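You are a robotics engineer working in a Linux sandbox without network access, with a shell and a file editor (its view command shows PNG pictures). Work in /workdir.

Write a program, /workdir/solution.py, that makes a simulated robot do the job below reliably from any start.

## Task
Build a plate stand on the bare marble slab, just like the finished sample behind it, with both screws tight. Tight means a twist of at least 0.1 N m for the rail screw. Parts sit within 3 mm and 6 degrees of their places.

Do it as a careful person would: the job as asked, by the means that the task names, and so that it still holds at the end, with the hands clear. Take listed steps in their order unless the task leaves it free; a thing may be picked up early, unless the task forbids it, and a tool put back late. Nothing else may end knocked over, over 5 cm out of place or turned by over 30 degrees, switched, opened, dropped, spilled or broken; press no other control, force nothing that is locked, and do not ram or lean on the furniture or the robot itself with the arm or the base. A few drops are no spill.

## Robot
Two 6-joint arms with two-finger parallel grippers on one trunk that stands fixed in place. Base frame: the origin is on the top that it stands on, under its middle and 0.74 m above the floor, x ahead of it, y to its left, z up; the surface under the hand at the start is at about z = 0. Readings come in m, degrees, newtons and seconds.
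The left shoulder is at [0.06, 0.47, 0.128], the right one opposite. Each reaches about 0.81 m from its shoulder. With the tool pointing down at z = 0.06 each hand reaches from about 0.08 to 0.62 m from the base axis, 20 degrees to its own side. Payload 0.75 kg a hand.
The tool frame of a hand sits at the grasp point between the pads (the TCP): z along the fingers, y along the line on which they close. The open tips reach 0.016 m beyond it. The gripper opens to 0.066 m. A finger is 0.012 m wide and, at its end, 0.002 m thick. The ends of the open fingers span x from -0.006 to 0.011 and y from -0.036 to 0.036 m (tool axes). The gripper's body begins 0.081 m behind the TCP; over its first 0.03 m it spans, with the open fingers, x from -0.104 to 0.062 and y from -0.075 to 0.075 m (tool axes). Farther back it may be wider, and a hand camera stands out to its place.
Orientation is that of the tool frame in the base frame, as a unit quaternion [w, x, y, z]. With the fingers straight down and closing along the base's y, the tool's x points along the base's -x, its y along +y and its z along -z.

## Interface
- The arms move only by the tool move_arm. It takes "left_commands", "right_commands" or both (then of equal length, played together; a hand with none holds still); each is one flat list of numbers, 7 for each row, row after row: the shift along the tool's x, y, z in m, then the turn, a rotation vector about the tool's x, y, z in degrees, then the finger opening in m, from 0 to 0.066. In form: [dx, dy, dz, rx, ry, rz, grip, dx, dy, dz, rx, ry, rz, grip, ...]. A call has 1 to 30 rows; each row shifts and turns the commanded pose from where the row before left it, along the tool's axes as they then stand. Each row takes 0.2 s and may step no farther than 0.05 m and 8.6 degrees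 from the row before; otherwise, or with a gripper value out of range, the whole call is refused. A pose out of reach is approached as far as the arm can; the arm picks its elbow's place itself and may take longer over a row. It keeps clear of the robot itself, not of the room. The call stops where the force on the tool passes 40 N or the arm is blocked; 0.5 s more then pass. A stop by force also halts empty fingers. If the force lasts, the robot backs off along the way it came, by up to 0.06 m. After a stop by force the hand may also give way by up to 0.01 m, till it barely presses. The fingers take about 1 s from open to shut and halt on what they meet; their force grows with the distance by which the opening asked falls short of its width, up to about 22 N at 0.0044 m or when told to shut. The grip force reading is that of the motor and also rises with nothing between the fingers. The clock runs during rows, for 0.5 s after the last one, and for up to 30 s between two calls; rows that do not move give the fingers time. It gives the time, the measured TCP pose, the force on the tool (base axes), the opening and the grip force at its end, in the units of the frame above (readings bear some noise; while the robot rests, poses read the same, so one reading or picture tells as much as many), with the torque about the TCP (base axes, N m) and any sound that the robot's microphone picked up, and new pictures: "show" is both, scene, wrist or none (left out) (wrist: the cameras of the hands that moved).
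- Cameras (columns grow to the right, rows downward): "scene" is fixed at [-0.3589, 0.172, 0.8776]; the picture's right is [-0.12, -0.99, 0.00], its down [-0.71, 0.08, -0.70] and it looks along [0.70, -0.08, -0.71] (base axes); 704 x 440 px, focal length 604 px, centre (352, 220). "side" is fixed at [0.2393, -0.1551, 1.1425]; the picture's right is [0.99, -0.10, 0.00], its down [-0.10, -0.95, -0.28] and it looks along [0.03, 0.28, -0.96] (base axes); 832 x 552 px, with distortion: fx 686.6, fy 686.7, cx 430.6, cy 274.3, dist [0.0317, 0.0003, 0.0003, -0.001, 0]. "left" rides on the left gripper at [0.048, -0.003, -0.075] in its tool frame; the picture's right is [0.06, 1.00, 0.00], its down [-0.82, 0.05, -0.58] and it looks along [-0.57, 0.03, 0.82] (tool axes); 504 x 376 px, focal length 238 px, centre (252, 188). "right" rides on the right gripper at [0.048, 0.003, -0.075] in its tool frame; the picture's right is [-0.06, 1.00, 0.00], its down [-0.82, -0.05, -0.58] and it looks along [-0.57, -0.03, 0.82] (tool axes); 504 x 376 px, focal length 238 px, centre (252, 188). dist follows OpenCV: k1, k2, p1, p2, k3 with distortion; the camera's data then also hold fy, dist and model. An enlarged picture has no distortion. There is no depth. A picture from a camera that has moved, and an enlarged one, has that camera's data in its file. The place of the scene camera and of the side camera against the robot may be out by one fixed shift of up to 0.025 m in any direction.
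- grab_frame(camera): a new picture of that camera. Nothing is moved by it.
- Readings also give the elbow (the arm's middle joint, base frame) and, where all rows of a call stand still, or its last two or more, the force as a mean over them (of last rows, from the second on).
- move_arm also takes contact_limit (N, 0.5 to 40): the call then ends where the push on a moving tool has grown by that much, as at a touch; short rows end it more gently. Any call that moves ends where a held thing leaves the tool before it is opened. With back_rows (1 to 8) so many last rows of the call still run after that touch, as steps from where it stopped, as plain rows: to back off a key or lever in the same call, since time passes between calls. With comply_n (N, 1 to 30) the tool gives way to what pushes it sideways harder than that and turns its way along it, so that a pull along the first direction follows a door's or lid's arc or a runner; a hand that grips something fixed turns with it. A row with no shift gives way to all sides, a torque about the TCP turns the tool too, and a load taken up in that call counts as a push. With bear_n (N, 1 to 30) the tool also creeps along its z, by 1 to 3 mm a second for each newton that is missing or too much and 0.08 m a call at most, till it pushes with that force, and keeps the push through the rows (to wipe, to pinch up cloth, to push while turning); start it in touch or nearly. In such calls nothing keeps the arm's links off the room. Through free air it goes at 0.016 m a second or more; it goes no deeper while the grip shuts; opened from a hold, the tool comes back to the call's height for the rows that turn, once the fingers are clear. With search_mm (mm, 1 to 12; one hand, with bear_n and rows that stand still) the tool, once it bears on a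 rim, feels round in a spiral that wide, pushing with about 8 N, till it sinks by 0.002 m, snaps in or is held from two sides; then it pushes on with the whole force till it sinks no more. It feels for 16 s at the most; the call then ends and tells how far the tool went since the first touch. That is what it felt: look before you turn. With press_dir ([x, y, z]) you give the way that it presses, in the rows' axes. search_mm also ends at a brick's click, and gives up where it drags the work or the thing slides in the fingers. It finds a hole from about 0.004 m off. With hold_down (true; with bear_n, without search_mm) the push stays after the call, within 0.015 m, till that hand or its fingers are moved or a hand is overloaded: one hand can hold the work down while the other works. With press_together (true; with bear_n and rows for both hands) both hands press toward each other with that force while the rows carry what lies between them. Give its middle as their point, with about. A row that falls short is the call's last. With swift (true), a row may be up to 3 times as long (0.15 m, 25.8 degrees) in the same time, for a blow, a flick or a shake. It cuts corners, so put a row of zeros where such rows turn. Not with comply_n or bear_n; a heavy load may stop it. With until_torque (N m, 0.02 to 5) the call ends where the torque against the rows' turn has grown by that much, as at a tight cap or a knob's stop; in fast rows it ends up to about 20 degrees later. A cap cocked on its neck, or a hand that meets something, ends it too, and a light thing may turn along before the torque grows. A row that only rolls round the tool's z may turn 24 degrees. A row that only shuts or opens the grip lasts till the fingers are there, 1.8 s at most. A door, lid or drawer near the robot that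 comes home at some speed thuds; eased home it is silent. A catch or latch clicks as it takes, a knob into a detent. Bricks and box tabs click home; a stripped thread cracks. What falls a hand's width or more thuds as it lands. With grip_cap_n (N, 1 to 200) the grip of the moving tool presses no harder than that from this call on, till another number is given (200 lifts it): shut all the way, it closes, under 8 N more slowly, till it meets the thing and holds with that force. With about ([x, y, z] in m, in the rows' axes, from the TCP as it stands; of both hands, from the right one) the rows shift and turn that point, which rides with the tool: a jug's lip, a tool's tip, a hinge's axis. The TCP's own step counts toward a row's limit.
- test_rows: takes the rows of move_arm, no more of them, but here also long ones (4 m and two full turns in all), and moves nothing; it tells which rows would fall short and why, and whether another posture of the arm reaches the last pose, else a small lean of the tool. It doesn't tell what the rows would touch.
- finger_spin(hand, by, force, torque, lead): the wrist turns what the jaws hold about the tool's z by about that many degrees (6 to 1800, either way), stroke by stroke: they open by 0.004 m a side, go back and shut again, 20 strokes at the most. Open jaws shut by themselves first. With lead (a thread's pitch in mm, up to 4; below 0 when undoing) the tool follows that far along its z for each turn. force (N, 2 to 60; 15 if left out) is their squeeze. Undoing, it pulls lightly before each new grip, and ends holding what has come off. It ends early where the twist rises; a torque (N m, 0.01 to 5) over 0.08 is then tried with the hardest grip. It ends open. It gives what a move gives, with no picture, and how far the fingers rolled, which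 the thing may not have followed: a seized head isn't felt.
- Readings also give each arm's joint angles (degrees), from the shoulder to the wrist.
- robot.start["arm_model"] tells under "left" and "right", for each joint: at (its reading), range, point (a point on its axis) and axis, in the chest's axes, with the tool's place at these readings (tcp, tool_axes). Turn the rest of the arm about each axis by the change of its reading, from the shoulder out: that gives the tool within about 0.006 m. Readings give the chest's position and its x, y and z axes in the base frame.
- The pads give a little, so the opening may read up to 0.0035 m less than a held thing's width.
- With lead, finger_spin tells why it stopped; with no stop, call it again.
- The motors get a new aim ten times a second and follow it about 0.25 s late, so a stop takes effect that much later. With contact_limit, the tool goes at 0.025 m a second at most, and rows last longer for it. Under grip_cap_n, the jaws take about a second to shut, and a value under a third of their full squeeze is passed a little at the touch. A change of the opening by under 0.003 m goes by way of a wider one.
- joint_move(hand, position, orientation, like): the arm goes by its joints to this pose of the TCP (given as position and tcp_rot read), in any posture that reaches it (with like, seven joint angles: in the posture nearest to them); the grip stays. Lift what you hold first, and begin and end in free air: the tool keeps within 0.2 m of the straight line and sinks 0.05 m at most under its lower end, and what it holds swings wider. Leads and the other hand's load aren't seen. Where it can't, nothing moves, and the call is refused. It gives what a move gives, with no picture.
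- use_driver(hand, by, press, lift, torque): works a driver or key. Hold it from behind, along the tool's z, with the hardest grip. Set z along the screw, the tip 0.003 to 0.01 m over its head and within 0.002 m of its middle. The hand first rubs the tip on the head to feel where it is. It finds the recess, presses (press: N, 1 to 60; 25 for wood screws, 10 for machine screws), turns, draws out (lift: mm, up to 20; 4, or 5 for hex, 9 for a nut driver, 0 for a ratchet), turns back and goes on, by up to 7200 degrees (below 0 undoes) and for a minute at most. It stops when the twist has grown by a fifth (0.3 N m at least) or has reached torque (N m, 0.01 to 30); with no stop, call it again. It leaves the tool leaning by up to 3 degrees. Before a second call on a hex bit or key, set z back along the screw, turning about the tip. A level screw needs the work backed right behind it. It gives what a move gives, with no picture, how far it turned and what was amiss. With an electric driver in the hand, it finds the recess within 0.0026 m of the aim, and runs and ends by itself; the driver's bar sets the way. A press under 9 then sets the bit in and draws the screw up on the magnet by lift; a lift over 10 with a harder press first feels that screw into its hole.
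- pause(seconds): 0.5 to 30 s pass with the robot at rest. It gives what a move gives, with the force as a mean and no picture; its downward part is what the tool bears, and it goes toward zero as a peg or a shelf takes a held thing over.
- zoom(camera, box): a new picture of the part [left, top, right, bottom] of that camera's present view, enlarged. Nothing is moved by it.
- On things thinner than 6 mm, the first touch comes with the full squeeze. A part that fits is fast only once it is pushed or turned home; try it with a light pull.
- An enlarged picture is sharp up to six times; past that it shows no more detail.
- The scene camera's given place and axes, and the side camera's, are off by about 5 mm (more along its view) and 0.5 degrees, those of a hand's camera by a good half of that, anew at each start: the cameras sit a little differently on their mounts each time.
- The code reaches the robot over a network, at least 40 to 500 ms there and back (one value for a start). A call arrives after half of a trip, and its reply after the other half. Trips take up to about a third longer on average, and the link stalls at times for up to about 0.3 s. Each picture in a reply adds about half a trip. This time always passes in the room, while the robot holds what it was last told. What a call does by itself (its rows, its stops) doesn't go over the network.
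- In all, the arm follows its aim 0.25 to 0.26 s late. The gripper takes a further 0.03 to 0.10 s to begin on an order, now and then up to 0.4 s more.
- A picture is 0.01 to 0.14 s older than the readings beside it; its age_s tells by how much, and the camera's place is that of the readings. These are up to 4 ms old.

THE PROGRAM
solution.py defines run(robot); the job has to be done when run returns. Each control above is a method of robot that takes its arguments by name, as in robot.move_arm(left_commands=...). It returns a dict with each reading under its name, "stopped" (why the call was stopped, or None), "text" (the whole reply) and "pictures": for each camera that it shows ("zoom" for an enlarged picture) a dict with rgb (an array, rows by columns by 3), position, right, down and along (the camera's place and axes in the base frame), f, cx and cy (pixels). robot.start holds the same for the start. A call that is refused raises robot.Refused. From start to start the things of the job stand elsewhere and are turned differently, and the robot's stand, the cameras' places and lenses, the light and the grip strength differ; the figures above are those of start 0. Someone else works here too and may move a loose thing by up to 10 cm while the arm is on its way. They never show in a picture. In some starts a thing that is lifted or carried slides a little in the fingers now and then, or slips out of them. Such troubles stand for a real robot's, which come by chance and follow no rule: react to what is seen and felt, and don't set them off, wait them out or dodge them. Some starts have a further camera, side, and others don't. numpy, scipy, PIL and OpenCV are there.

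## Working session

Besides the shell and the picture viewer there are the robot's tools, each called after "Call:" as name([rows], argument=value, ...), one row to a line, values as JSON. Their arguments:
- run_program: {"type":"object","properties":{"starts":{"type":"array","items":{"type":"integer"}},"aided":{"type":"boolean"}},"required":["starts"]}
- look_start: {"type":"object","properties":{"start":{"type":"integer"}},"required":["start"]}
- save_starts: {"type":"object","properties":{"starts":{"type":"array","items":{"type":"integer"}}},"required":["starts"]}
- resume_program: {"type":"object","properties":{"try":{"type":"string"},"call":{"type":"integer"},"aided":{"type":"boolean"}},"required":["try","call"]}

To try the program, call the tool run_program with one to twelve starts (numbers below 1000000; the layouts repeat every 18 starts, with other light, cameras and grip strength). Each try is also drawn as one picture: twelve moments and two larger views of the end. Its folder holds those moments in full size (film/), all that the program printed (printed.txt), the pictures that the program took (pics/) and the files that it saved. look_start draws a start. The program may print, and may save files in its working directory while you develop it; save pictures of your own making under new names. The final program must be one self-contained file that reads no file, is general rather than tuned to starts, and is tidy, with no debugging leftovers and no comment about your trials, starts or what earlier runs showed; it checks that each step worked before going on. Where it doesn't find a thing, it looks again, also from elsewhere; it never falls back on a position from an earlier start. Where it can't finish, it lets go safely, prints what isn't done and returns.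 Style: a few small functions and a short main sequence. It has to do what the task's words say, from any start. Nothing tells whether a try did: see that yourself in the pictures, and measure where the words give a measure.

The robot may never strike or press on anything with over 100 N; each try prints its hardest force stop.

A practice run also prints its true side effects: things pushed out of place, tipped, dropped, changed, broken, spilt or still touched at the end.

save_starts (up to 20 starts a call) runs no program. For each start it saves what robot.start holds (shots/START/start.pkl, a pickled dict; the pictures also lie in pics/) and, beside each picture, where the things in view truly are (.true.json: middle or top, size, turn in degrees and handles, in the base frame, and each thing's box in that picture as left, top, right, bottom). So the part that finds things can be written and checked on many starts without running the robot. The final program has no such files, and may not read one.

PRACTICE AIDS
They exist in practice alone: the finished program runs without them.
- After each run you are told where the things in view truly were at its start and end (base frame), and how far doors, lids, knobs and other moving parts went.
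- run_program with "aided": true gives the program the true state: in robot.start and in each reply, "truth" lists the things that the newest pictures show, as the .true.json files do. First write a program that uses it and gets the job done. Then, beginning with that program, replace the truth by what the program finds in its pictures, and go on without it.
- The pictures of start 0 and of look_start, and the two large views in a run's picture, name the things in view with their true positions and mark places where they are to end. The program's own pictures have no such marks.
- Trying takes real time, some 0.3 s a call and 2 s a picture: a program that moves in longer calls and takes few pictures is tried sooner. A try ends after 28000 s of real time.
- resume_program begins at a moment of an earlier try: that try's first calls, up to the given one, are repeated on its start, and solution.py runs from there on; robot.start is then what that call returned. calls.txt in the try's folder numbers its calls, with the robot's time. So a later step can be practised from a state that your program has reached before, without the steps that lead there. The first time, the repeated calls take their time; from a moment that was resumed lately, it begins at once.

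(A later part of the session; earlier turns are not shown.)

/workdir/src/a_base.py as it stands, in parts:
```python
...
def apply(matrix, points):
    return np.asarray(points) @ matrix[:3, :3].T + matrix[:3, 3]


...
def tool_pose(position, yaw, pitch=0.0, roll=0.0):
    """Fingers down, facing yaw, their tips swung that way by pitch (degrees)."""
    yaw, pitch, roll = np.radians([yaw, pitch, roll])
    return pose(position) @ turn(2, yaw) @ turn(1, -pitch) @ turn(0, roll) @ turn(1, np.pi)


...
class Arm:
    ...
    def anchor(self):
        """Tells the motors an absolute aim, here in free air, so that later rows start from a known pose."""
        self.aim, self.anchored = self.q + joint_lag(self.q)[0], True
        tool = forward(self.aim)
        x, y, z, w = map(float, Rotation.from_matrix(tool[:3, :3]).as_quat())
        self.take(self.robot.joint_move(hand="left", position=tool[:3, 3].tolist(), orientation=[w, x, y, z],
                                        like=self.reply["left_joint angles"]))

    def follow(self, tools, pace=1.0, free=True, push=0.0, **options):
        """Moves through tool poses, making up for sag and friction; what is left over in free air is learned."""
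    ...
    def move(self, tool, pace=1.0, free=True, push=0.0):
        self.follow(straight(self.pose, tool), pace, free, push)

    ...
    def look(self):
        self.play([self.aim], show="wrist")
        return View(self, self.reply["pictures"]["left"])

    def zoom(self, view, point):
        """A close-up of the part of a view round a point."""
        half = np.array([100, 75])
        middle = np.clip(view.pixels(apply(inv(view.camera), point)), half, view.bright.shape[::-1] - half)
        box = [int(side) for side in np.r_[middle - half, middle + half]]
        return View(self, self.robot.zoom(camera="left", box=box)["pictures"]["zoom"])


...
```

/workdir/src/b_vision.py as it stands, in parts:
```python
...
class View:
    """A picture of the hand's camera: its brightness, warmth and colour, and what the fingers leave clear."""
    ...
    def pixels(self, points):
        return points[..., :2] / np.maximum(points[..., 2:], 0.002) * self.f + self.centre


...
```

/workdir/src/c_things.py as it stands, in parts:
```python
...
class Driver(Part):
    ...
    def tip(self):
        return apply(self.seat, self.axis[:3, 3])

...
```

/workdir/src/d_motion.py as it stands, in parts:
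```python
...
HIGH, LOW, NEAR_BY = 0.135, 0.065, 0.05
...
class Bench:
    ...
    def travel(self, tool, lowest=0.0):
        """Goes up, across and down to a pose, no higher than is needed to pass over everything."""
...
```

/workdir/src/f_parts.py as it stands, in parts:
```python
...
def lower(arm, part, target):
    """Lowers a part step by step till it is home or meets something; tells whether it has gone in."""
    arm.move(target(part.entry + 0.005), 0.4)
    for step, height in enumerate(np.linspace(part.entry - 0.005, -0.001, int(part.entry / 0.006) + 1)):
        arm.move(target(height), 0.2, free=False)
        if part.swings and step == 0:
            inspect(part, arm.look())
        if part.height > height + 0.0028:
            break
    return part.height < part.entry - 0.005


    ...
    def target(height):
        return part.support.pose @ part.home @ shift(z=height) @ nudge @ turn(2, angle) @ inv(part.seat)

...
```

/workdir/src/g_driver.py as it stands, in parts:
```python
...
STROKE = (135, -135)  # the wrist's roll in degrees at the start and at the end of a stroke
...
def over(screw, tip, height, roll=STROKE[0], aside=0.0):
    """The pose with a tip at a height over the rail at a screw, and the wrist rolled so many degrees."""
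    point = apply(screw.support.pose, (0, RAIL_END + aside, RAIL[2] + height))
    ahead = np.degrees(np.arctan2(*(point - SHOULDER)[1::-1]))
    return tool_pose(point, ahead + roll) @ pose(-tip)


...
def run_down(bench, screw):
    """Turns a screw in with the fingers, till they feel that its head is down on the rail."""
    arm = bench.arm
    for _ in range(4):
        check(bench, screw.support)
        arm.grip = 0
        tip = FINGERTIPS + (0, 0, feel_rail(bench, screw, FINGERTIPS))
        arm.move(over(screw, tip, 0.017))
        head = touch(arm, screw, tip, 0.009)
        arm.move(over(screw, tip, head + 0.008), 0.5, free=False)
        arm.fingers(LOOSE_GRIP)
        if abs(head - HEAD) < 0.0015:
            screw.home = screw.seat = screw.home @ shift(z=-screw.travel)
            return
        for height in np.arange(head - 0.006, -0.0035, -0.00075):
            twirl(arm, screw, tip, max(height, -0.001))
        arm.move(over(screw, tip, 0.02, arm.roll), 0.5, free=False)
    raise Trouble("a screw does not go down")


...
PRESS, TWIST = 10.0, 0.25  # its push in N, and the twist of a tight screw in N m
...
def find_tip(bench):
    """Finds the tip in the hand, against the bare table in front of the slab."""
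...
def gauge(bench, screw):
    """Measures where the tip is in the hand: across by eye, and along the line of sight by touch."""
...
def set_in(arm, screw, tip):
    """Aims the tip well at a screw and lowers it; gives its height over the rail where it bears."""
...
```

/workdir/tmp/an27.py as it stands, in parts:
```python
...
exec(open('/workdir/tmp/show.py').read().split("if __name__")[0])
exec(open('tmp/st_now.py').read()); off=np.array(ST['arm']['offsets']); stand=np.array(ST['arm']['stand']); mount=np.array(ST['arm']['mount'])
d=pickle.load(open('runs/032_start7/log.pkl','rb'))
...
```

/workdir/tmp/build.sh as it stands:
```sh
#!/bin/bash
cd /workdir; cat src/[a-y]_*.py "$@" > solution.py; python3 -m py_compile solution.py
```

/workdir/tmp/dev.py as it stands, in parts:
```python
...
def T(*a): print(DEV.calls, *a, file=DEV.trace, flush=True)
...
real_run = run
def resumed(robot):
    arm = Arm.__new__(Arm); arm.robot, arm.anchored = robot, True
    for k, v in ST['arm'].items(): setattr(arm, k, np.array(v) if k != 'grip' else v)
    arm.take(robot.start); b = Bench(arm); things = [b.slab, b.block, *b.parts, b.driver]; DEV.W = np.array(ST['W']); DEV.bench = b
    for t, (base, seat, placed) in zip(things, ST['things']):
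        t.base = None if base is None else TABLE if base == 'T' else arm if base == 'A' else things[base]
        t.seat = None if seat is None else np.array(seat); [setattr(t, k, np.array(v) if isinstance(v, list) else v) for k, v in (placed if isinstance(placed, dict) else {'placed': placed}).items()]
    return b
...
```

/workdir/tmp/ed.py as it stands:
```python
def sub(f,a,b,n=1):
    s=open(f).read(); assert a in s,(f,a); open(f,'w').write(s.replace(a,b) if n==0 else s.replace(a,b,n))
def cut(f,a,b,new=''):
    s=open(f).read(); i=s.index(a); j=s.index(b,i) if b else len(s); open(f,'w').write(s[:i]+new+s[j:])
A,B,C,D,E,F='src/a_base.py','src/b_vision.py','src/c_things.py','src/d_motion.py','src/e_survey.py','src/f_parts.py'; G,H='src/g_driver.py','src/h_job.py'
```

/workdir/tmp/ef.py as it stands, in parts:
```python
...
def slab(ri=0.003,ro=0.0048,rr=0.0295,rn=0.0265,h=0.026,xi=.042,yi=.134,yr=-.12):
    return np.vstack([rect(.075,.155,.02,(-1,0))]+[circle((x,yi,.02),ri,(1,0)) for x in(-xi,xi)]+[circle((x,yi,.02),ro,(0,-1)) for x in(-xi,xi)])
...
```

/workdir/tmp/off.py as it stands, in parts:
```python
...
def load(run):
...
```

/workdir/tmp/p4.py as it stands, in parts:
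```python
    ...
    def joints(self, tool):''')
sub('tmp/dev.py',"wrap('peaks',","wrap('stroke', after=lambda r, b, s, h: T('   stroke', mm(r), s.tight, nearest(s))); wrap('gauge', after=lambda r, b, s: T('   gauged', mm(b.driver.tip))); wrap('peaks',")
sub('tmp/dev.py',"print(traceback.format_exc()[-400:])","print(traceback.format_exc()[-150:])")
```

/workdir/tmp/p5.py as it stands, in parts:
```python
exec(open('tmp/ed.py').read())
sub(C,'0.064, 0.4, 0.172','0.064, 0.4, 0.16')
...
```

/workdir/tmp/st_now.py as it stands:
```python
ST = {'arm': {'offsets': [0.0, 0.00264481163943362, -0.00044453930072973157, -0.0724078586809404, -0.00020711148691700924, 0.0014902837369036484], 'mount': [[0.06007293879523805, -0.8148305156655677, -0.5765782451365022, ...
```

```bash
cd /workdir; awk '$1>=100 && $1<=230' runs/044_start9/trace.txt | cut -c1-200 | head -130; cat tmp/show.py
```

```text
105    refit slab 167 0.89 [ 0.1  0.4  0.3 -0.   0.  -0. ]
105    sight rail 203 0.86 [ 0.6 -0.4 -0.1 -0.1 -0.2 -0.2] true [293.  80.] z[18. 38.] tilt 0 yaw -90.0
105 === mount rail 2
106    grip [0] spin 180 q [   6.4   -1.5  136.3   16.7   46.4 -101.5]
109    refit rail 149 0.89 [0.2 0.2 0.3 0.1 0.  0. ]
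111    refit rail 150 0.91 [-0.1 -0.2  0.4  0.  -0.   0. ]
116    holding op 21.6 32.6
120    refit slab 53 0.75 [ 0.2 -0.2  0.2  0.  -0.   0. ]
123    refit slab 23 0.70 [-0.2  0.1 -0.  -0.  -0.   0.1]
123    in hand True 125 0.84 [-0.2  0.2 -0.   0.2 -0.   0.3] [ 8.4 -0.2 20.8] true [210.  80.] z[54. 75.] tilt 0 yaw -89.0
124      to [-0.  0. 19.] at [ 1.5  0.1 20.6] F [1.3, -0.7, 3.1] op 21.6
125      to [-0.  0.  9.] at [ 1.5 -1.1 11.1] F [1.3, -0.2, 3.9] op 21.6
126    in hand True 135 0.91 [ 0.1 -0.3 -0.2 -2.  -0.  -0.1] [ 8.1 -0.1 21.1] true [210.  79.] z[24. 53.] tilt 2 yaw -90.0
126    lower False 14.1
128    refit slab 18 0.90 [-0.2 -0.   0.  -0.   0.   0.1]
128    in hand True 127 0.85 [ 0.  -0.   0.1 -0.4 -0.   0. ] [ 8.1 -0.1 21. ] true [210.  78.] z[39. 69.] tilt 3 yaw -90.0
129      to [ 0.  0. 19.] at [ 0.2 -0.4 18.7] F [-4.2, 7.3, -1.2] op 21.6
130      to [-0.  0.  9.] at [ 1.7 -1.7 11.3] F [0.8, -2.0, 4.0] op 21.6
131    in hand True 132 0.89 [-0.  -0.2 -0.  -1.9 -0.  -0. ] [ 7.9 -0.1 21.1] true [210.  79.] z[23. 53.] tilt 2 yaw -90.0
131    lower False 14.3
133    refit slab 15 0.79 [-0.4 -0.1  0.1 -0.   0.   0. ]
133    in hand True 121 0.82 [ 0.  -0.2 -0.1 -0.7 -0.   0. ] [ 7.7 -0.1 21.3] true [211.  78.] z[38. 69.] tilt 3 yaw -90.0
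134      to [ 0.  -0.4 19. ] at [ 1.   0.9 17.6] F [-3.3, 7.1, -1.0] op 21.6
135      to [ 0.  -0.4  9. ] at [ 1.5 -1.2 11.5] F [0.5, -1.0, 4.3] op 21.6
136    in hand True 138 0.93 [ 0.  -0.2 -0.  -1.6  0.  -0. ] [ 7.5 -0.1 21.4] true [210.  79.] z[25. 52.] tilt 2 yaw -90.0
136    lower False 14.2
138    refit slab 12 0.57 [-0.4 -0.   0.   0.  -0.   0.1]
138    in hand True 128 0.87 [-0.  -0.   0.  -0.4  0.   0. ] [ 7.5 -0.1 21.3] true [211.  78.] z[39. 69.] tilt 2 yaw -90.0
139      to [ 0.3  0.4 19. ] at [ 0.5  0.7 17.8] F [-3.0, 7.9, -1.2] op 21.3
140      to [0.3 0.4 9. ] at [ 1.7 -1.  11.2] F [1.1, -1.9, 4.1] op 21.3
141    in hand True 123 0.83 [ 0.  -0.3 -0.2 -1.9 -0.   0.1] [ 7.2 -0.1 21.6] true [209.  79.] z[24. 53.] tilt 2 yaw -90.0
141    lower False 14.1
143    refit slab 14 0.56 [-0.2  0.   0.   0.  -0.   0.1]
143    in hand True 123 0.83 [-0.  -0.1  0.  -0.5  0.   0. ] [ 7.1 -0.1 21.6] true [210.  79.] z[39. 69.] tilt 3 yaw -89.0
144      to [-0.7 -0.1 19. ] at [-1.1 -0.4 17. ] F [-2.1, 7.0, -0.8] op 21.3
145      to [-0.7 -0.1  9. ] at [ 0.  -0.7 10.9] F [0.2, -0.9, 5.1] op 21.3
146    in hand True 131 0.89 [ 0.  -0.3 -0.2 -1.6 -0.  -0.2] [ 6.8 -0.1 21.8] true [209.  80.] z[24. 52.] tilt 2 yaw -91.0
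146    lower False 13.1
148    refit slab 18 0.58 [-0.3  0.1  0.1 -0.   0.   0. ]
148    in hand True 126 0.86 [ 0.  -0.  -0.  -0.2  0.  -0. ] [ 6.7 -0.  21.8] true [210.  80.] z[39. 67.] tilt 2 yaw -90.0
149      to [ 0.7 -0.4 19. ] at [-0.6  0.6 18.2] F [-2.4, 7.8, -1.2] op 21.3
150      to [ 0.7 -0.4  9. ] at [ 0.  -1.  10.8] F [0.8, -0.8, 4.9] op 21.3
151    in hand True 129 0.88 [-0.  -0.3 -0.1 -2.   0.  -0. ] [ 6.4 -0.1 21.9] true [209.  79.] z[23. 52.] tilt 2 yaw -90.0
151    lower False 13.9
153    refit slab 16 0.50 [-0.4  0.1 -0.1  0.   0.   0. ]
153    in hand True 123 0.84 [ 0.  -0.  -0.  -0.1 -0.  -0. ] [ 6.4 -0.1 21.9] true [209.  79.] z[39. 69.] tilt 2 yaw -90.0
154      to [-0.2  0.9 19. ] at [-1.8  0.6 18.4] F [-3.4, 7.8, -1.4] op 21.3
155      to [-0.2  0.9  9. ] at [ 1.  -1.3 11.1] F [-0.3, -0.9, 4.4] op 21.3
156    in hand True 129 0.88 [ 0.  -0.3 -0.1 -2.  -0.  -0.2] [ 6.1 -0.  22. ] true [210.  79.] z[24. 53.] tilt 2 yaw -90.0
156    lower False 14.4
158    refit slab 30 0.88 [-0.2  0.2 -0.1 -0.  -0.   0. ]
158    in hand True 120 0.82 [ 0.  -0.1 -0.1 -0.4 -0.   0. ] [ 6.  -0.  22.1] true [211.  77.] z[40. 71.] tilt 3 yaw -90.0
159      to [-0.5 -0.9 19. ] at [-0.  -1.  18.7] F [-3.1, 7.9, -1.7] op 21.3
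160      to [-0.5 -0.9  9. ] at [ 0.7 -2.8 11.5] F [1.3, -2.6, 3.4] op 21.3
161    in hand True 133 0.92 [-0.  -0.3 -0.1 -1.9 -0.   0.2] [ 5.7 -0.  22.2] true [209.  78.] z[23. 53.] tilt 2 yaw -90.0
161    lower False 14.5
163    refit slab 32 0.91 [-0.1  0.2 -0.2 -0.1 -0.  -0. ]
163    in hand True 126 0.87 [-0.  -0.1 -0.1 -0.5 -0.   0.1] [ 5.6 -0.  22.3] true [209.  78.] z[40. 71.] tilt 3 yaw -90.0
164      to [ 1.   0.4 19. ] at [-0.5  0.  19. ] F [-1.9, 6.8, -0.8] op 21.3
165      to [1.  0.4 9. ] at [0.6 0.2 9.8] F [0.3, -2.1, 3.3] op 21.3
166    in hand True 134 0.92 [ 0.  -0.3 -0.1 -1.4  0.  -0.2] [ 5.3 -0.  22.4] true [210.  81.] z[24. 50.] tilt 2 yaw -91.0
166    lower False 12.0
168    refit slab 33 0.82 [ 0.  -0.2 -0.  -0.1  0.  -0.1]
168    in hand True 121 0.83 [-0.1  0.9  0.4  6.6 -0.   0.4] [ 6.2 -0.1 22.1] true [209.  80.] z[35. 75.] tilt 5 yaw -90.0
169      to [-1.   0.4 19. ] at [ 1.8  0.6 20.7] F [3.8, -10.4, -1.0] op 21.3
170      to [-1.   0.4  9. ] at [ 1.3  0.4 11. ] F [1.5, -1.3, 4.2] op 21.3
171    in hand True 127 0.87 [ 0.  -0.3 -0.  -1.9 -0.   0.1] [ 6.  -0.1 22.1] true [209.  81.] z[22. 52.] tilt 2 yaw -90.0
171    lower False 13.3
173    refit slab 32 0.89 [-0.1 -0.1  0.1 -0.  -0.   0.1]
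173    in hand True 113 0.77 [ 0.  -0.1 -0.1 -0.4  0.   0. ] [ 5.8 -0.1 22.2] true [208.  81.] z[37. 68.] tilt 3 yaw -90.0
174      to [ 0.5 -1.1 19. ] at [ 0.5 -0.5 18.7] F [-3.4, 7.3, -1.5] op 21.3
175      to [ 0.5 -1.1  9. ] at [ 1.5 -2.7 11.2] F [2.2, -1.1, 4.2] op 21.3
176    in hand True 136 0.93 [ 0.  -0.5 -0.2 -2.6  0.  -0.1] [ 5.4 -0.1 22.3] true [210.  78.] z[22. 53.] tilt 3 yaw -90.0
176    lower False 14.3
178    refit slab 29 0.88 [ 0.1  0.1 -0.1 -0.1  0.   0.1]
178    in hand True 123 0.84 [ 0.  -0.1 -0.1 -0.4  0.  -0. ] [ 5.3 -0.  22.4] true [210.  76.] z[37. 69.] tilt 3 yaw -90.0
179      to [ 0.4  1.2 19. ] at [ 0.1  1.1 16.7] F [-1.6, 6.1, -0.5] op 21.3
180      to [0.4 1.2 9. ] at [ 1.  -1.2 10.8] F [0.6, -0.9, 4.1] op 21.3
181    in hand True 130 0.89 [-0.  -0.4 -0.2 -2.1  0.  -0.2] [ 4.9 -0.  22.5] true [209.  79.] z[23. 53.] tilt 2 yaw -90.0
181    lower False 14.2
183    refit slab 30 0.88 [-0.1 -0.1  0.  -0.   0.  -0.1]
183    in hand True 127 0.87 [ 0.  -0.1 -0.1 -0.3 -0.   0. ] [ 4.8 -0.  22.6] true [210.  79.] z[37. 67.] tilt 2 yaw -90.0
184      to [-1.1 -0.7 19. ] at [-1.4  0.6 18. ] F [-2.2, 7.8, -1.5] op 21.3
185      to [-1.1 -0.7  9. ] at [-0.7 -0.7 11.8] F [0.5, -0.8, 4.6] op 21.3
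186    in hand True 122 0.84 [-0.  -0.2 -0.1 -1.   0.  -0. ] [ 4.6 -0.  22.6] true [208.  80.] z[27. 51.] tilt 1 yaw -90.0
186    lower False 13.4
188    refit slab 35 0.83 [ 0.2  0.3  0.2 -0.1 -0.   0. ]
188    in hand True 124 0.85 [ 0.   0.2  0.1  1.3 -0.   0.1] [ 4.9 -0.  22.6] true [208.  79.] z[44. 65.] tilt 0 yaw -90.0
189      to [ 1.4 -0.3 19. ] at [ 2.2 -0.7 19.5] F [-1.0, -1.5, 2.2] op 21.3
190      to [ 1.4 -0.3  9. ] at [ 2.2 -1.  11.1] F [0.8, -0.7, 4.6] op 21.3
191    in hand True 130 0.89 [-0.  -0.3 -0.1 -1.9  0.  -0.1] [ 4.5 -0.  22.7] true [210.  79.] z[24. 53.] tilt 2 yaw -90.0
191    lower False 14.1
193    refit slab 29 0.78 [-0.3  0.2 -0.  -0.1  0.   0. ]
193    in hand True 124 0.85 [-0.  -0.   0.  -0.3  0.   0. ] [ 4.5 -0.  22.6] true [210.  79.] z[39. 69.] tilt 2 yaw -90.0
194      to [-0.8  1.2 19. ] at [-0.9  1.6 19.7] F [-2.6, 7.9, -2.1] op 21.3
195      to [-0.8  1.2  9. ] at [-0.9  0.8 11.2] F [-0.1, -2.1, 3.5] op 21.3
196    in hand True 130 0.90 [-0.  -0.3 -0.2 -1.5  0.   0. ] [ 4.1 -0.1 22.8] true [207.  81.] z[25. 52.] tilt 2 yaw -90.0
196    lower False 13.3
198    refit slab 37 0.86 [ 0.3 -0.  -0.  -0.1  0.   0. ]
198    in hand True 125 0.86 [ 0.  -0.  -0.  -0.2 -0.   0. ] [ 4.1 -0.  22.8] true [207.  81.] z[41. 69.] tilt 2 yaw -90.0
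199      to [-0.2 -1.5 19. ] at [ 0.5 -2.5 19.6] F [-2.6, 8.1, -1.2] op 21.3
200      to [-0.2 -1.5  9. ] at [ 0.4 -3.9 11.6] F [0.1, -1.1, 4.1] op 21.3
201    in hand True 129 0.88 [ 0.  -0.4 -0.3 -2.2  0.  -0.1] [ 3.7 -0.  23. ] true [209.  77.] z[23. 53.] tilt 3 yaw -90.0
201    lower False 14.5
202 TROUBLE in insert : the rail does not go into its place
205 === mount rail 2
207    refit slab 61 0.92 [-0.1 -0.7  0.2  0.  -0.  -0. ]
210    refit slab 40 0.85 [-0.2  0.4  0.1 -0.2 -0.  -0. ]
210    in hand True 128 0.88 [-0.   0.  -0.  -0.2  0.   0. ] [ 3.7 -0.1 23. ] true [208.  81.] z[52. 73.] tilt 0 yaw -90.0
211      to [-0.  0. 19.] at [ 0.1  0.4 18. ] F [0.0, -2.2, 2.8] op 21.3
212      to [-0.  0.  9.] at [-0.3  0.2  9.1] F [2.0, -3.5, 2.4] op 21.3
213    in hand True 133 0.91 [-0. -0. -0. -0.  0. -0.] [ 3.7 -0.1 23. ] true [208.  80.] z[26. 47.] tilt 0 yaw -90.0
214      to [-0.  0.  4.] at [-0.5  0.2  5.8] F [1.1, -2.1, 2.8] op 21.3
215      to [-0.  0. -1.] at [-0.5  0.   1.3] F [0.7, -2.4, 3.7] op 21.3
215    lower True 1.3
220    refit slab 171 0.95 [-0.  -0.3  0.3  0.   0.1 -0. ]
220    sight rail 212 0.90 [-0.4  0.3 -0.1 -0.1  0.2  0.1] true [208.  80.] z[18. 38.] tilt 0 yaw -90.0
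220 === mount screw 3
221    grip [0] spin 150 q [ 75.1  -0.5 127.6  -0.   53.  136.5]
224    refit block 245 0.56 [-0.3 -0.6  1.   0.1  0.1  0.3]
229    holding op 9.6 32.7
#!/usr/bin/env python3
"""show.py RUN cols scale call[:where][@x,y,w] ... -> tmp/a.png with the best fit of each kind in these calls"""
import sys,pickle,glob,numpy as np,cv2
exec(open('/workdir/tmp/off.py').read().split('def load(')[0])
def vec(M): e=to_vector(M); return np.r_[e[:3]*1000,np.degrees(e[3:])].round(2)
def view_of(run,d,call,base=0):
    f=sorted(glob.glob(f'/workdir/runs/{run}/pics/*_left.png')+glob.glob(f'/workdir/runs/{run}/pics/*_zoom.png'),key=lambda n:int(n.split('/')[-1].split('_')[0])); calls=[i+1 for i,l in enumerate(d['log']) if 'view' in l[2]]
    f=f[len(f)-len(calls)+calls.index(call)]
    m=d['log'][call-1][2]['view']; rgb=cv2.imread(f)[:,:,::-1]
    arm=SimpleNamespace(q=m['q'],opening=m['opening'],mount=m['mount'],pose=m['camera']@inv(m['mount'])); arm.tool_at=lambda q:arm.pose
    v=View(arm,dict(rgb=rgb,f=m['f'],cx=m['centre'][0]+.5,cy=m['centre'][1]+.5)); v.raw=rgb; return v
exec('def draw'+open('/workdir/tmp/off.py').read().split('def draw')[1].split('def commands')[0])
if __name__=='__main__':
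    ims=[]; run=sys.argv[1]; k0=float(sys.argv[3])
    for a in sys.argv[4:]:
        if '/' in a: run,a=a.split('/')
        run=glob.glob(f'/workdir/runs/{run}*')[0].split('/')[-1]
        d=pickle.load(open(f'/workdir/runs/{run}/log.pkl','rb'))
        a,_,box=a.partition('@'); call,_,where=a.partition(':'); call=int(call); v=view_of(run,d,call); best={}
        k=k0
        if box: x,y,w=map(int,box.split(',')); k=k0*504/w
        for f in d['fits']:
            if f['call']==call and where in f['where'] and f['count']>=best.get(f['where'],f)['count']: best[f['where']]=f
        im=draw(v,k=k,gamma=.85)
        c0=v.clear
        for f in best.values():
            v.clear=c0 if f.get('clear') is None else np.unpackbits(f['clear'])[:c0.size].reshape(c0.shape); im=draw(v,f['placed'],lambda e:f['edges'],k=k,im=im)
        if box: im=im[max(0,int((y-w*.373)*k)):int((y+w*.373)*k),max(0,int((x-w/2)*k)):int((x+w/2)*k)].copy()
        cv2.putText(im,run[:3]+' '+str(call),(4,16),0,.6,(0,255,255),2); ims.append(im)
    sheet(ims,int(sys.argv[2]))
```

```bash
cd /workdir; cat tmp/off.py | head -40; grep -h "holding op 2[89]\|holding op 3" runs/0{33,36,44}_*/trace.txt | head -0; for r in runs/0{33,36,44}_*; do echo $r $(grep -h "holding op \(2[89]\|3\)" $r/trace.txt | head -1) $(grep -h "tip scores" $r/trace.txt | head -3 | cut -d'[' -f2); done
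```

```text
import sys,pickle; sys.path.insert(0,'/workdir')
import numpy as np,cv2
exec(open('/workdir/src/a_base.py').read())
import glob
for f in sorted(glob.glob('/workdir/src/[b-y]_*.py')): exec(compile(open(f).read(),f,'exec'))
np.set_printoptions(suppress=True,linewidth=200,precision=2)
Arm.anchor=lambda s:None
def load(run):
    d=pickle.load(open(f'/workdir/runs/{run}/log.pkl','rb'))
    class R: start=d['start']
    arm=Arm(R); arm.nominal=arm.mount; views=[]
    for i,(n,k,r) in enumerate(d['log']):
        if 'left_position' in r: arm.take(r)
        if 'left' in r.get('pictures',{}):
            v=View(arm,r['pictures']['left']); v.raw=r['pictures']['left']['rgb']; v.truth=r.get('truth'); v.i=i+1; v.opening=arm.opening; views.append(v)
    if d.get('offsets') is not None: arm.offsets,arm.mount,arm.stand=d['offsets'],d['mount'],d.get('stand',np.eye(4))
    return d,arm,views
def draw(v,placed=None,model=None,k=2,im=None,col=None,gamma=1):
    if im is None: im=cv2.resize((255*(v.raw[:,:,::-1]/255.)**gamma).astype('u1'),None,fx=k,fy=k,interpolation=cv2.INTER_CUBIC)
    if model is None: return im
    E=model(inv(placed)[:3,3]); vis,found,seen,n=find_edges(v,placed,E,2)
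    at=v.pixels(apply(placed,E[:,:3])); good=found&(norm(seen-at,axis=1)<1)
    for p,a,g in zip((at+.5)*k-.5,vis,good):
        if abs(p).max()<4000: cv2.circle(im,tuple((p*8).astype(int)),9,col or ((0,255,0) if g else (0,0,255) if a else (255,0,0)),-1,cv2.LINE_AA,3)
    return im
def sheet(ims,cols,out='/workdir/tmp/a.png'):
    H=max(i.shape[0] for i in ims);W=max(i.shape[1] for i in ims)
    ims=[np.pad(i if i.ndim==3 else np.dstack([i]*3),((0,H-i.shape[0]),(0,W-i.shape[1]),(0,0))) for i in ims]
    while len(ims)%cols: ims.append(np.zeros_like(ims[0]))
    cv2.imwrite(out,np.vstack([np.hstack(ims[i:i+cols]) for i in range(0,len(ims),cols)]))
def commands(d):
    t=read_tool(d['start']); C=tool_pose(t[:3,3]+[0,0,.004],0); out=[]
    global JOINT_LOW
    JOINT_LOW=JOINT_LOW-.3
    for n,k,r in d['log']:
        if n=='move_arm' and 'left_commands' in k:
            for x in np.reshape(k['left_commands'],(-1,7)): C=C@from_vector(np.r_[x[:3],np.radians(x[3:6])])
        if n=='joint_move': w,x,y,z=k['orientation']; C=pose(k['position'],Rotation.from_quat([x,y,z,w]).as_matrix())
        out.append(C)
    return out
runs/033_start7 16 holding op 33.2 28.7 '1.28', '0.22'] '0.32', '0.19'] '0.27', '0.22']
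runs/036_start1
runs/036_start10 185 holding op 33.3 21.6 '0.03', '0.02'] '0.02', '0.02'] '0.02', '0.02']
runs/036_start11 214 holding op 32.8 31.3 '1.12', '0.14'] '1.26', '0.30'] '1.22', '0.34']
runs/036_start12 169 holding op 33.9 21.5 '1.30', '0.40'] '1.32', '0.39'] '1.20', '0.25']
runs/036_start13 220 holding op 32.6 22.5 '0.53', '0.40'] '0.55', '0.53'] '1.08', '0.19']
runs/036_start14 200 holding op 33.8 18.6 '0.78', '0.20'] '0.48', '0.18'] '0.71', '0.19']
runs/036_start3 217 holding op 32.5 32.1 '1.28', '0.17'] '0.58', '0.56'] '0.58', '0.57']
runs/036_start5 222 holding op 32.1 32.6 '1.08', '0.38'] '1.16', '0.61'] '1.03', '0.65']
runs/036_start6 214 holding op 32.7 30.9 '0.03', '0.02'] '0.03', '0.03'] '0.03', '0.02']
runs/036_start7
runs/036_start8 186 holding op 33.2 33.1 '1.15', '0.44'] '1.21', '0.46'] '1.15', '0.59']
runs/036_start9
runs/044_start6 398 holding op 32.7 31.2 '1.41', '0.30'] '1.42', '0.26']
runs/044_start7 336 holding op 31.9 29.0 '1.33', '0.22'] '0.17', '0.16'] '0.25', '0.14']
runs/044_start9 451 holding op 32.4 33.0 '0.44', '0.43'] '0.43', '0.42'] '3.11', '0.64']
```

```bash
cd /workdir; cat > tmp/mkst.py <<'EOF'
import sys,pickle
out={}
for run,call in zip(sys.argv[1::2],sys.argv[2::2]):
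    d=pickle.load(open(f'runs/{run}/log.pkl','rb')); S=d['states']
    call=int(call) if call!='last' else max(S)
    r=next(l[2] for l in d['log'][call-1::-1] if 'clock' in l[2]); out[r['clock']]=dict(S[call],run=run); print(run,'call',call,'clock',r['clock'],'of',sorted(S))
open('tmp/st_now.py','w').write('STS = '+repr(out)+'\n')
EOF
python3 - <<'EOF'
exec(open('tmp/ed.py').read())
sub('tmp/dev.py',"def resumed(robot):\n","def resumed(robot):\n    global ST; ST = STS[min(STS, key=lambda c: abs(c - robot.start['clock']))]\n")
sub(G,"np.arange(head - 0.006, -0.0035, -0.00075)","np.arange(head - 0.006, -0.0027, -0.00075)")
sub(F,"    arm.move(target(part.entry + 0.005), 0.4)\n","    arm.follow([target(part.entry + height) for height in (0.02, 0.012, 0.005)], 0.4)\n")
EOF
python3 tmp/mkst.py 044_start7 363 044_start9 457
cat > tmp/e1.py <<'EOF'
def shots(b):
    arm, driver = b.arm, b.driver
    for x, y, z, yaw in ((-0.125, 0.08, 0.05, -45), (-0.125, 0.0, 0.05, -45), (0, 0.05, 0.06, -45), (0, 0.05, 0.06, 0), (0, 0.05, 0.06, -90), (0, 0.21, 0.05, -45), (0, -0.05, 0.11, -45), (-0.125, 0.08, 0.02, -45)):
        try: b.travel(b.slab.pose @ tool_pose((x, y, z + driver.tip[2]), yaw), LOW)
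        except Trouble: continue
        view = arm.look(); mid = view.pixels(apply(inv(view.camera), apply(arm.pose, driver.tip))); half = np.array([48, 36])
        View(arm, arm.robot.zoom(camera='left', box=[int(s) for s in np.r_[mid - half, mid + half]])['pictures']['zoom']); T('shot', x, y, z, yaw)
def torque(b):
    arm, screw = b.arm, b.screws[0]
    for screw in b.screws:
        gauge(b, screw); tip = b.driver.tip; height = set_in(arm, screw, tip); tw = []
        for roll in np.arange(STROKE[0], STROKE[1], -5):
            arm.follow([over(screw, tip, height, roll)], free=False, push=PRESS); tw.append(arm.reply['left_wrist_torque'][2])
            if (np.array(tw) > .15).sum() > 7: break
        print(tw)
        arm.move(over(screw, tip, 0.015, arm.roll), 0.4, free=False); arm.anchor()
    find_tip(b)
def experiment(robot):
    b = resumed(robot); shots(b)
    if ST['run'] == '044_start7': torque(b)
EOF
tmp/build.sh tmp/dev.py tmp/st_now.py tmp/e1.py
```

```text
044_start7 call 363 clock 670.7 of [30, 52, 80, 107, 131, 198, 214, 239, 320, 357, 363, 413, 421, 455, 489, 523]
044_start9 call 457 clock 912.2 of [35, 55, 105, 205, 220, 244, 311, 327, 352, 419, 435, 451, 457, 490, 498, 515, 521, 554, 562, 578, 584, 617, 625, 642, 648, 681, 689, 705, 711, 771, 779, 795, 801, 834]
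```

Call:
resume_program(try="044_start7", call=363, aided=true)

```text
start 7: the program ran to its end; ended at 880 s after 156 calls; force stops 0; side effects: dr driver is still touched; picture: runs/045_start7/film.png
truly, at the start (base frame, m): beech rail middle [0.524, 0.302, 0.01], turned 107.0 degrees; short peg middle [0.266, 0.426, 0.039], turned 88.0 degrees; short peg middle [0.265, 0.39, 0.039], turned 88.0 degrees; short peg middle [0.263, 0.354, 0.039], turned 88.0 degrees; short peg middle [0.262, 0.318, 0.039], turned 88.0 degrees; short peg middle [0.26, 0.282, 0.039], turned 88.0 degrees; beech rail middle [0.404, 0.311, 0.01], turned -83.0 degrees; long peg middle [0.314, 0.424, 0.059], turned 88.0 degrees; long peg middle [0.313, 0.388, 0.059], turned 88.0 degrees; long peg middle [0.311, 0.353, 0.059], turned 88.0 degrees; long peg middle [0.31, 0.317, 0.059], turned 88.0 degrees; long peg middle [0.308, 0.281, 0.059], turned 88.0 degrees; cutlery beaker middle [0.545, 0.123, 0.043], turned 69.0 degrees; rail screw middle [0.259, 0.243, 0.022], turned 88.0 degrees; rail screw middle [0.307, 0.241, 0.022], turned 88.0 degrees; bare marble slab middle [0.35, 0.0, 0.016], turned -90.0 degrees
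truly, at the end (base frame, m): beech rail middle [0.393, 0.03, 0.028], turned 90.0 degrees; short peg middle [0.266, 0.427, 0.039], turned 87.0 degrees; short peg middle [0.264, 0.391, 0.039], turned 87.0 degrees; short peg middle [0.263, 0.355, 0.039], turned 87.0 degrees; short peg middle [0.261, 0.319, 0.039], turned 87.0 degrees; short peg middle [0.26, 0.283, 0.039], turned 87.0 degrees; beech rail middle [0.309, 0.031, 0.028], turned -91.0 degrees; long peg middle [0.314, 0.425, 0.059], turned 87.0 degrees; long peg middle [0.312, 0.389, 0.059], turned 87.0 degrees; long peg middle [0.311, 0.353, 0.059], turned 87.0 degrees; long peg middle [0.309, 0.317, 0.059], turned 87.0 degrees; long peg middle [0.308, 0.281, 0.059], turned 87.0 degrees; cutlery beaker middle [0.35, -0.121, 0.061], turned 38.0 degrees; rail screw middle [0.309, 0.134, 0.026], turned -30.0 degrees; rail screw middle [0.393, 0.134, 0.026], turned -172.0 degrees; cross screwdriver middle [0.23, 0.081, 0.152], turned -18.0 degrees
[0.02, 0.01, -0.03, 0.01, 0.01, -0.01, 0.05, 0.02, 0.0, 0.04, -0.01, 0.04, 0.0, 0.02, 0.69, 0.72, 0.8, 0.89, 0.93, 1.0, 1.08, 0.95]
[-0.03, 0.03, 0.04, 0.03, 0.05, 0.0, 0.04, 0.02, 0.03, 0.03, 0.08, 0.04, 0.08, 0.02, 0.0, -0.01, 0.06, 0.02, 0.02, 0.01, 0.02, 0.01, 0.02, 0.01, 0.0, 0.01, 0.04, 0.01, -0.01, 0.03, 0.0, -0.01, -0.01, 0.01, 0.0, 0.0, 0.04, 0.03, 0.04, 0.46, 0.67, 0.73, 0.79, 0.83, 0.92, 1.0, 0.91]
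+ + | 156 calls 300 s
```

Call:
resume_program(try="044_start9", call=457, aided=true)

```text
start 9: the program ran to its end; ended at 964 s after 33 calls; force stops 0; side effects: dr driver is still touched; picture: runs/046_start9/film.png
truly, at the start (base frame, m): beech rail middle [0.312, 0.397, 0.01], turned -97.0 degrees; short peg middle [0.075, 0.361, 0.039], turned 91.0 degrees; short peg middle [0.075, 0.325, 0.039], turned 91.0 degrees; short peg middle [0.075, 0.289, 0.039], turned 91.0 degrees; short peg middle [0.076, 0.253, 0.039], turned 91.0 degrees; short peg middle [0.076, 0.217, 0.039], turned 91.0 degrees; beech rail middle [0.402, 0.431, 0.01], turned -92.0 degrees; long peg middle [0.123, 0.361, 0.059], turned 91.0 degrees; long peg middle [0.123, 0.325, 0.059], turned 91.0 degrees; long peg middle [0.123, 0.289, 0.059], turned 91.0 degrees; long peg middle [0.124, 0.253, 0.059], turned 91.0 degrees; long peg middle [0.124, 0.217, 0.059], turned 91.0 degrees; cutlery beaker middle [0.389, 0.232, 0.043], turned -122.0 degrees; rail screw middle [0.077, 0.177, 0.022], turned 91.0 degrees; rail screw middle [0.125, 0.177, 0.022], turned 91.0 degrees; filter bowl middle [0.26, -0.482, 0.08], turned 13.0 degrees
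truly, at the end (base frame, m): beech rail middle [0.208, 0.08, 0.028], turned -90.0 degrees; short peg middle [0.074, 0.363, 0.039], turned 91.0 degrees; short peg middle [0.075, 0.327, 0.039], turned 91.0 degrees; short peg middle [0.075, 0.291, 0.039], turned 91.0 degrees; short peg middle [0.076, 0.255, 0.039], turned 91.0 degrees; short peg middle [0.076, 0.219, 0.039], turned 91.0 degrees; beech rail middle [0.292, 0.079, 0.028], turned -90.0 degrees; long peg middle [0.122, 0.364, 0.059], turned 91.0 degrees; long peg middle [0.123, 0.328, 0.059], turned 91.0 degrees; long peg middle [0.123, 0.292, 0.059], turned 91.0 degrees; long peg middle [0.124, 0.256, 0.059], turned 91.0 degrees; long peg middle [0.124, 0.22, 0.059], turned 91.0 degrees; cutlery beaker middle [0.251, -0.072, 0.061], turned -166.0 degrees; rail screw middle [0.209, 0.184, 0.026], turned 24.0 degrees; rail screw middle [0.293, 0.184, 0.026], turned -112.0 degrees; cross screwdriver middle [0.13, 0.132, 0.123], turned -18.0 degrees
 | 33 calls 84 s
```

```bash
cd /workdir; grep -v "zoom" runs/045_start7/trace.txt | cut -c1-170 | awk 'NR<=50 || (NR>=80)'; python3 - <<'EOF'
import pickle
d=pickle.load(open('runs/045_start7/log.pkl','rb'))
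for i,(n,k,r) in enumerate(d['log']):
    if 55<=i+1<=82 and 'truth' in r or 66<=i<=72:
        print(i+1,n,r.get('clock'),r.get('left_wrist_torque'),r.get('left_ft_force'),r.get('left_joint angles'),r.get('left_gripper_force'))
EOF
```

```text
5 shot -0.125 0.08 0.05 -45
10 shot -0.125 0.0 0.05 -45
15 shot 0 0.05 0.06 -45
20 shot 0 0.05 0.06 0
25 shot 0 0.05 0.06 -90
30 shot 0 0.21 0.05 -45
35 shot -0.125 0.08 0.02 -45
40    tip scores ['1.34', '0.25']
40    tip [ -2.3   7.5 167.1] true [231.  80.] z[ 51. 258.] tilt 85 yaw -17.0
43    refit rail 60 0.92 [ 0.2 -0.  -0.2 -0.  -0.  -0.1]
47    touch -0.5 aside -15.0 miss [ 1.5 -1.2  0. ] true [393. 134.] z[10. 42.] tilt 0 yaw -143.0
48    gauged [ -2.1   7.5 166.6]
60    touch 1.8 aside 0 miss [-0.6 -0.9  0. ] true [393. 134.] z[10. 42.] tilt 0 yaw -143.0
61      push tip [-0.6 -0.6  0.1] z 39.7 q5 137 Mz 0.02 op 32.3
62      push tip [-0.6 -0.6 -0.1] z 39.5 q5 132 Mz 0.01 op 32.3
63      push tip [-0.4 -0.4  0. ] z 39.6 q5 127 Mz -0.03 op 32.3
64      push tip [-1.  -0.4 -0.1] z 39.5 q5 122 Mz 0.01 op 32.3
65      push tip [-0.8 -0.8  0.1] z 39.7 q5 117 Mz 0.01 op 32.3
66      push tip [-0.9 -0.5 -0.1] z 39.5 q5 112 Mz -0.01 op 32.3
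67      push tip [-1.1 -0.2 -0.1] z 39.5 q5 107 Mz 0.05 op 32.3
68      push tip [-1.  -0.2 -0.1] z 39.5 q5 102 Mz 0.02 op 32.3
69      push tip [-0.7  0.  -0.1] z 39.5 q5 97 Mz 0.0 op 32.3
70      push tip [ 0.   0.4 -0. ] z 39.6 q5 92 Mz 0.04 op 32.3
71      push tip [ 0.1  0.2 -0.1] z 39.6 q5 87 Mz -0.01 op 32.3
72      push tip [-0.4  0.1 -0.9] z 38.8 q5 83 Mz 0.04 op 32.3
73      push tip [-0.5  0.2 -0.8] z 38.8 q5 78 Mz 0.0 op 32.1
74      push tip [-0.3 -0.  -0.9] z 38.7 q5 73 Mz 0.02 op 32.1
75      push tip [-0.2 -0.  -0.8] z 38.8 q5 72 Mz 0.69 op 32.1
76      push tip [-0.5  0.  -0.8] z 38.8 q5 67 Mz 0.72 op 32.1
77      push tip [-1.2 -0.  -1. ] z 38.6 q5 63 Mz 0.8 op 32.1
78      push tip [-1.   0.2 -0.9] z 38.7 q5 58 Mz 0.89 op 32.1
79      push tip [-0.9  0.1 -0.7] z 38.9 q5 53 Mz 0.93 op 32.1
80      push tip [-1.4  0.5 -0.6] z 39.0 q5 49 Mz 1.0 op 32.3
81      push tip [-1.1  0.8 -0.9] z 38.7 q5 45 Mz 1.08 op 32.3
82      push tip [-0.7  2.3 -0.7] z 39.0 q5 39 Mz 0.95 op 33.0
89    tip scores ['1.30', '0.17']
89    tip [ -2.5   6.  166.6] true [228.  80.] z[ 47. 254.] tilt 84 yaw -22.0
92    refit rail 60 0.91 [ 0.1  0.2  0.   0.  -0.   0. ]
96    touch -0.4 aside -15.0 miss [-0.1 -2.6  0. ] true [309. 134.] z[10. 42.] tilt 0 yaw -3.0
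97    gauged [ -2.4   6.  166.2]
102    touch 4.0 aside 0 miss [ 0.9 -0.7  0. ] true [309. 134.] z[10. 42.] tilt 0 yaw -3.0
103      push tip [ 0.4 -0.7  0.1] z 42.2 q5 137 Mz -0.03 op 32.8
104      push tip [ 0.2 -0.6  0.2] z 42.3 q5 132 Mz 0.03 op 32.8
105      push tip [ 0.1 -0.6  0.2] z 42.3 q5 127 Mz 0.04 op 32.8
106      push tip [-0.3 -0.1  0.3] z 42.4 q5 122 Mz 0.03 op 32.8
107      push tip [-0.6 -0.2  0. ] z 42.1 q5 117 Mz 0.05 op 32.8
108      push tip [-0.6 -0.4  0.2] z 42.3 q5 112 Mz 0.0 op 32.8
109      push tip [-0.7 -0.5  0.3] z 42.4 q5 107 Mz 0.04 op 32.8
110      push tip [-0.6 -0.3  0.2] z 42.3 q5 103 Mz 0.02 op 32.8
111      push tip [-0.6 -0.3  0.2] z 42.3 q5 98 Mz 0.03 op 32.8
141      push tip [-1.   0.2 -2.9] z 39.2 q5 -53 Mz 0.04 op 32.8
142      push tip [-1.2  0.2 -2.9] z 39.2 q5 -55 Mz 0.46 op 32.8
143      push tip [-0.9  0.7 -2.9] z 39.2 q5 -59 Mz 0.67 op 32.8
144      push tip [-0.3  1.5 -3. ] z 39.1 q5 -63 Mz 0.73 op 32.8
145      push tip [ 0.9  2.  -3. ] z 39.1 q5 -68 Mz 0.79 op 32.8
146      push tip [ 1.4  2.5 -2.7] z 39.4 q5 -73 Mz 0.83 op 32.8
147      push tip [ 2.4  2.9 -2.8] z 39.3 q5 -77 Mz 0.92 op 32.8
148      push tip [ 2.2  2.9 -2.7] z 39.4 q5 -82 Mz 1.0 op 33.0
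149      push tip [ 2.1  3.2 -2.7] z 39.3 q5 -87 Mz 0.91 op 33.2
156    tip scores ['1.27', '0.45']
156    tip [ -3.2   7.8 166.2] true [230.  81.] z[ 48. 256.] tilt 83 yaw -18.0
55 move_arm 744.2 [-0.16, -0.12, 0.0] [-6.3, 7.9, -5.4] [44.8, 27.0, 0.0, 53.3, -1.1, 101.0, 136.6] 29.4
56 move_arm 745.5 [0.1, 0.21, -0.03] [10.8, -10.6, 3.5] [44.8, 26.9, 0.0, 55.0, -1.2, 99.6, 136.6] 29.5
57 move_arm 746.8 [-0.18, -0.18, 0.02] [-8.6, 8.7, -5.5] [44.8, 26.9, 0.0, 54.1, -0.9, 100.5, 136.6] 29.4
58 move_arm 748.1 [0.13, 0.21, -0.03] [10.4, -9.4, 3.7] [44.8, 26.9, 0.0, 54.9, -1.1, 100.0, 136.6] 29.1
59 move_arm 749.4 [0.13, 0.23, -0.03] [9.6, -9.8, 3.2] [44.9, 26.5, 0.0, 56.8, -1.0, 98.3, 136.6] 28.9
60 move_arm 750.7 [0.32, 0.42, 0.02] [3.9, -4.7, 7.6] [44.9, 25.8, 0.0, 57.9, -1.0, 97.4, 136.6] 29.1
61 move_arm 752.0 [-0.25, -0.15, 0.02] [-5.8, 5.8, -0.1] [44.9, 26.5, 0.0, 56.8, -1.0, 98.3, 136.7] 29.2
62 move_arm 753.3 [-0.12, 0.11, 0.01] [-3.5, 3.0, 3.1] [45.0, 26.7, 0.0, 56.6, -1.0, 98.4, 131.8] 28.8
63 move_arm 754.6 [-0.17, 0.04, -0.03] [-6.6, 6.6, -0.7] [45.1, 27.0, 0.0, 56.0, -1.1, 98.8, 126.7] 28.6
64 move_arm 755.8 [0.24, 0.18, 0.01] [7.4, -7.5, 9.9] [45.1, 26.5, 0.0, 56.9, -1.0, 98.2, 121.9] 29.0
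65 move_arm 757.1 [-0.12, 0.03, 0.01] [-8.0, 7.1, 0.4] [45.1, 26.7, 0.0, 56.5, -0.9, 98.4, 116.8] 28.5
66 move_arm 758.4 [-0.04, 0.1, -0.01] [-7.7, 7.8, 1.2] [45.3, 26.9, 0.0, 56.1, -1.0, 98.7, 112.0] 29.6
67 move_arm 759.7 [0.45, 0.35, 0.05] [5.6, -5.4, 11.7] [45.3, 26.7, 0.0, 56.5, -1.0, 98.5, 107.2] 29.2
68 move_arm 761.0 [-0.13, 0.05, 0.02] [-7.2, 6.6, 0.5] [45.5, 26.8, 0.0, 56.3, -1.1, 98.6, 102.1] 29.2
69 move_arm 762.3 [0.53, 0.49, 0.0] [2.9, -3.5, 11.2] [45.5, 26.8, 0.0, 56.3, -1.0, 98.6, 97.3] 29.4
70 move_arm 763.6 [-0.01, -0.23, 0.04] [-0.4, 0.6, 2.7] [45.4, 26.6, 0.0, 56.6, -1.0, 98.4, 92.2] 29.3
71 move_arm 764.9 [-0.22, -0.12, -0.01] [-6.1, 7.6, -0.7] [45.7, 26.7, 0.0, 56.5, -1.2, 98.5, 87.4] 28.9
72 move_arm 766.1 [0.13, -0.04, 0.04] [7.5, -7.8, 9.3] [45.7, 26.6, 0.0, 56.8, -1.1, 98.3, 82.6] 28.9
73 move_arm 767.4 [-0.18, -0.21, 0.0] [-4.0, 4.3, -3.9] [45.7, 26.6, 0.0, 56.8, -1.0, 98.4, 77.6] 28.9
74 move_arm 768.7 [0.15, 0.16, 0.02] [7.5, -8.4, 8.8] [45.8, 26.4, 0.0, 57.2, -1.0, 98.1, 72.6] 28.8
75 move_arm 770.0 [-0.1, -0.05, 0.69] [-2.2, 0.2, 0.1] [45.8, 26.4, 0.0, 57.2, -1.0, 98.1, 71.9] 28.9
76 move_arm 771.3 [-0.37, -0.08, 0.72] [5.4, -7.8, 5.0] [45.8, 26.3, 0.0, 57.3, -0.9, 98.2, 67.3] 28.7
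77 move_arm 772.6 [-0.26, 0.11, 0.8] [7.6, -10.3, 7.8] [45.9, 26.3, 0.0, 57.4, -0.9, 98.2, 62.8] 29.3
78 move_arm 773.9 [-0.43, -0.1, 0.89] [-2.9, 0.3, 0.3] [45.9, 25.8, 0.0, 58.2, -0.9, 97.7, 58.0] 28.6
79 move_arm 775.2 [-0.45, -0.05, 0.93] [-6.1, 4.2, -2.5] [46.0, 25.8, 0.0, 58.1, -0.9, 97.8, 53.4] 29.3
80 move_arm 776.5 [-0.41, 0.05, 1.0] [5.7, -7.1, 5.4] [46.0, 25.8, 0.0, 58.1, -0.9, 98.0, 49.2] 29.4
81 move_arm 777.9 [-0.17, 0.29, 1.08] [6.3, -8.9, 9.0] [46.0, 25.2, 0.0, 59.1, -0.9, 97.3, 44.5] 29.1
82 move_arm 779.1 [-0.34, -0.01, 0.95] [-8.1, 6.4, -1.4] [46.0, 25.6, 0.0, 58.4, -1.0, 98.1, 38.6] 28.6
```

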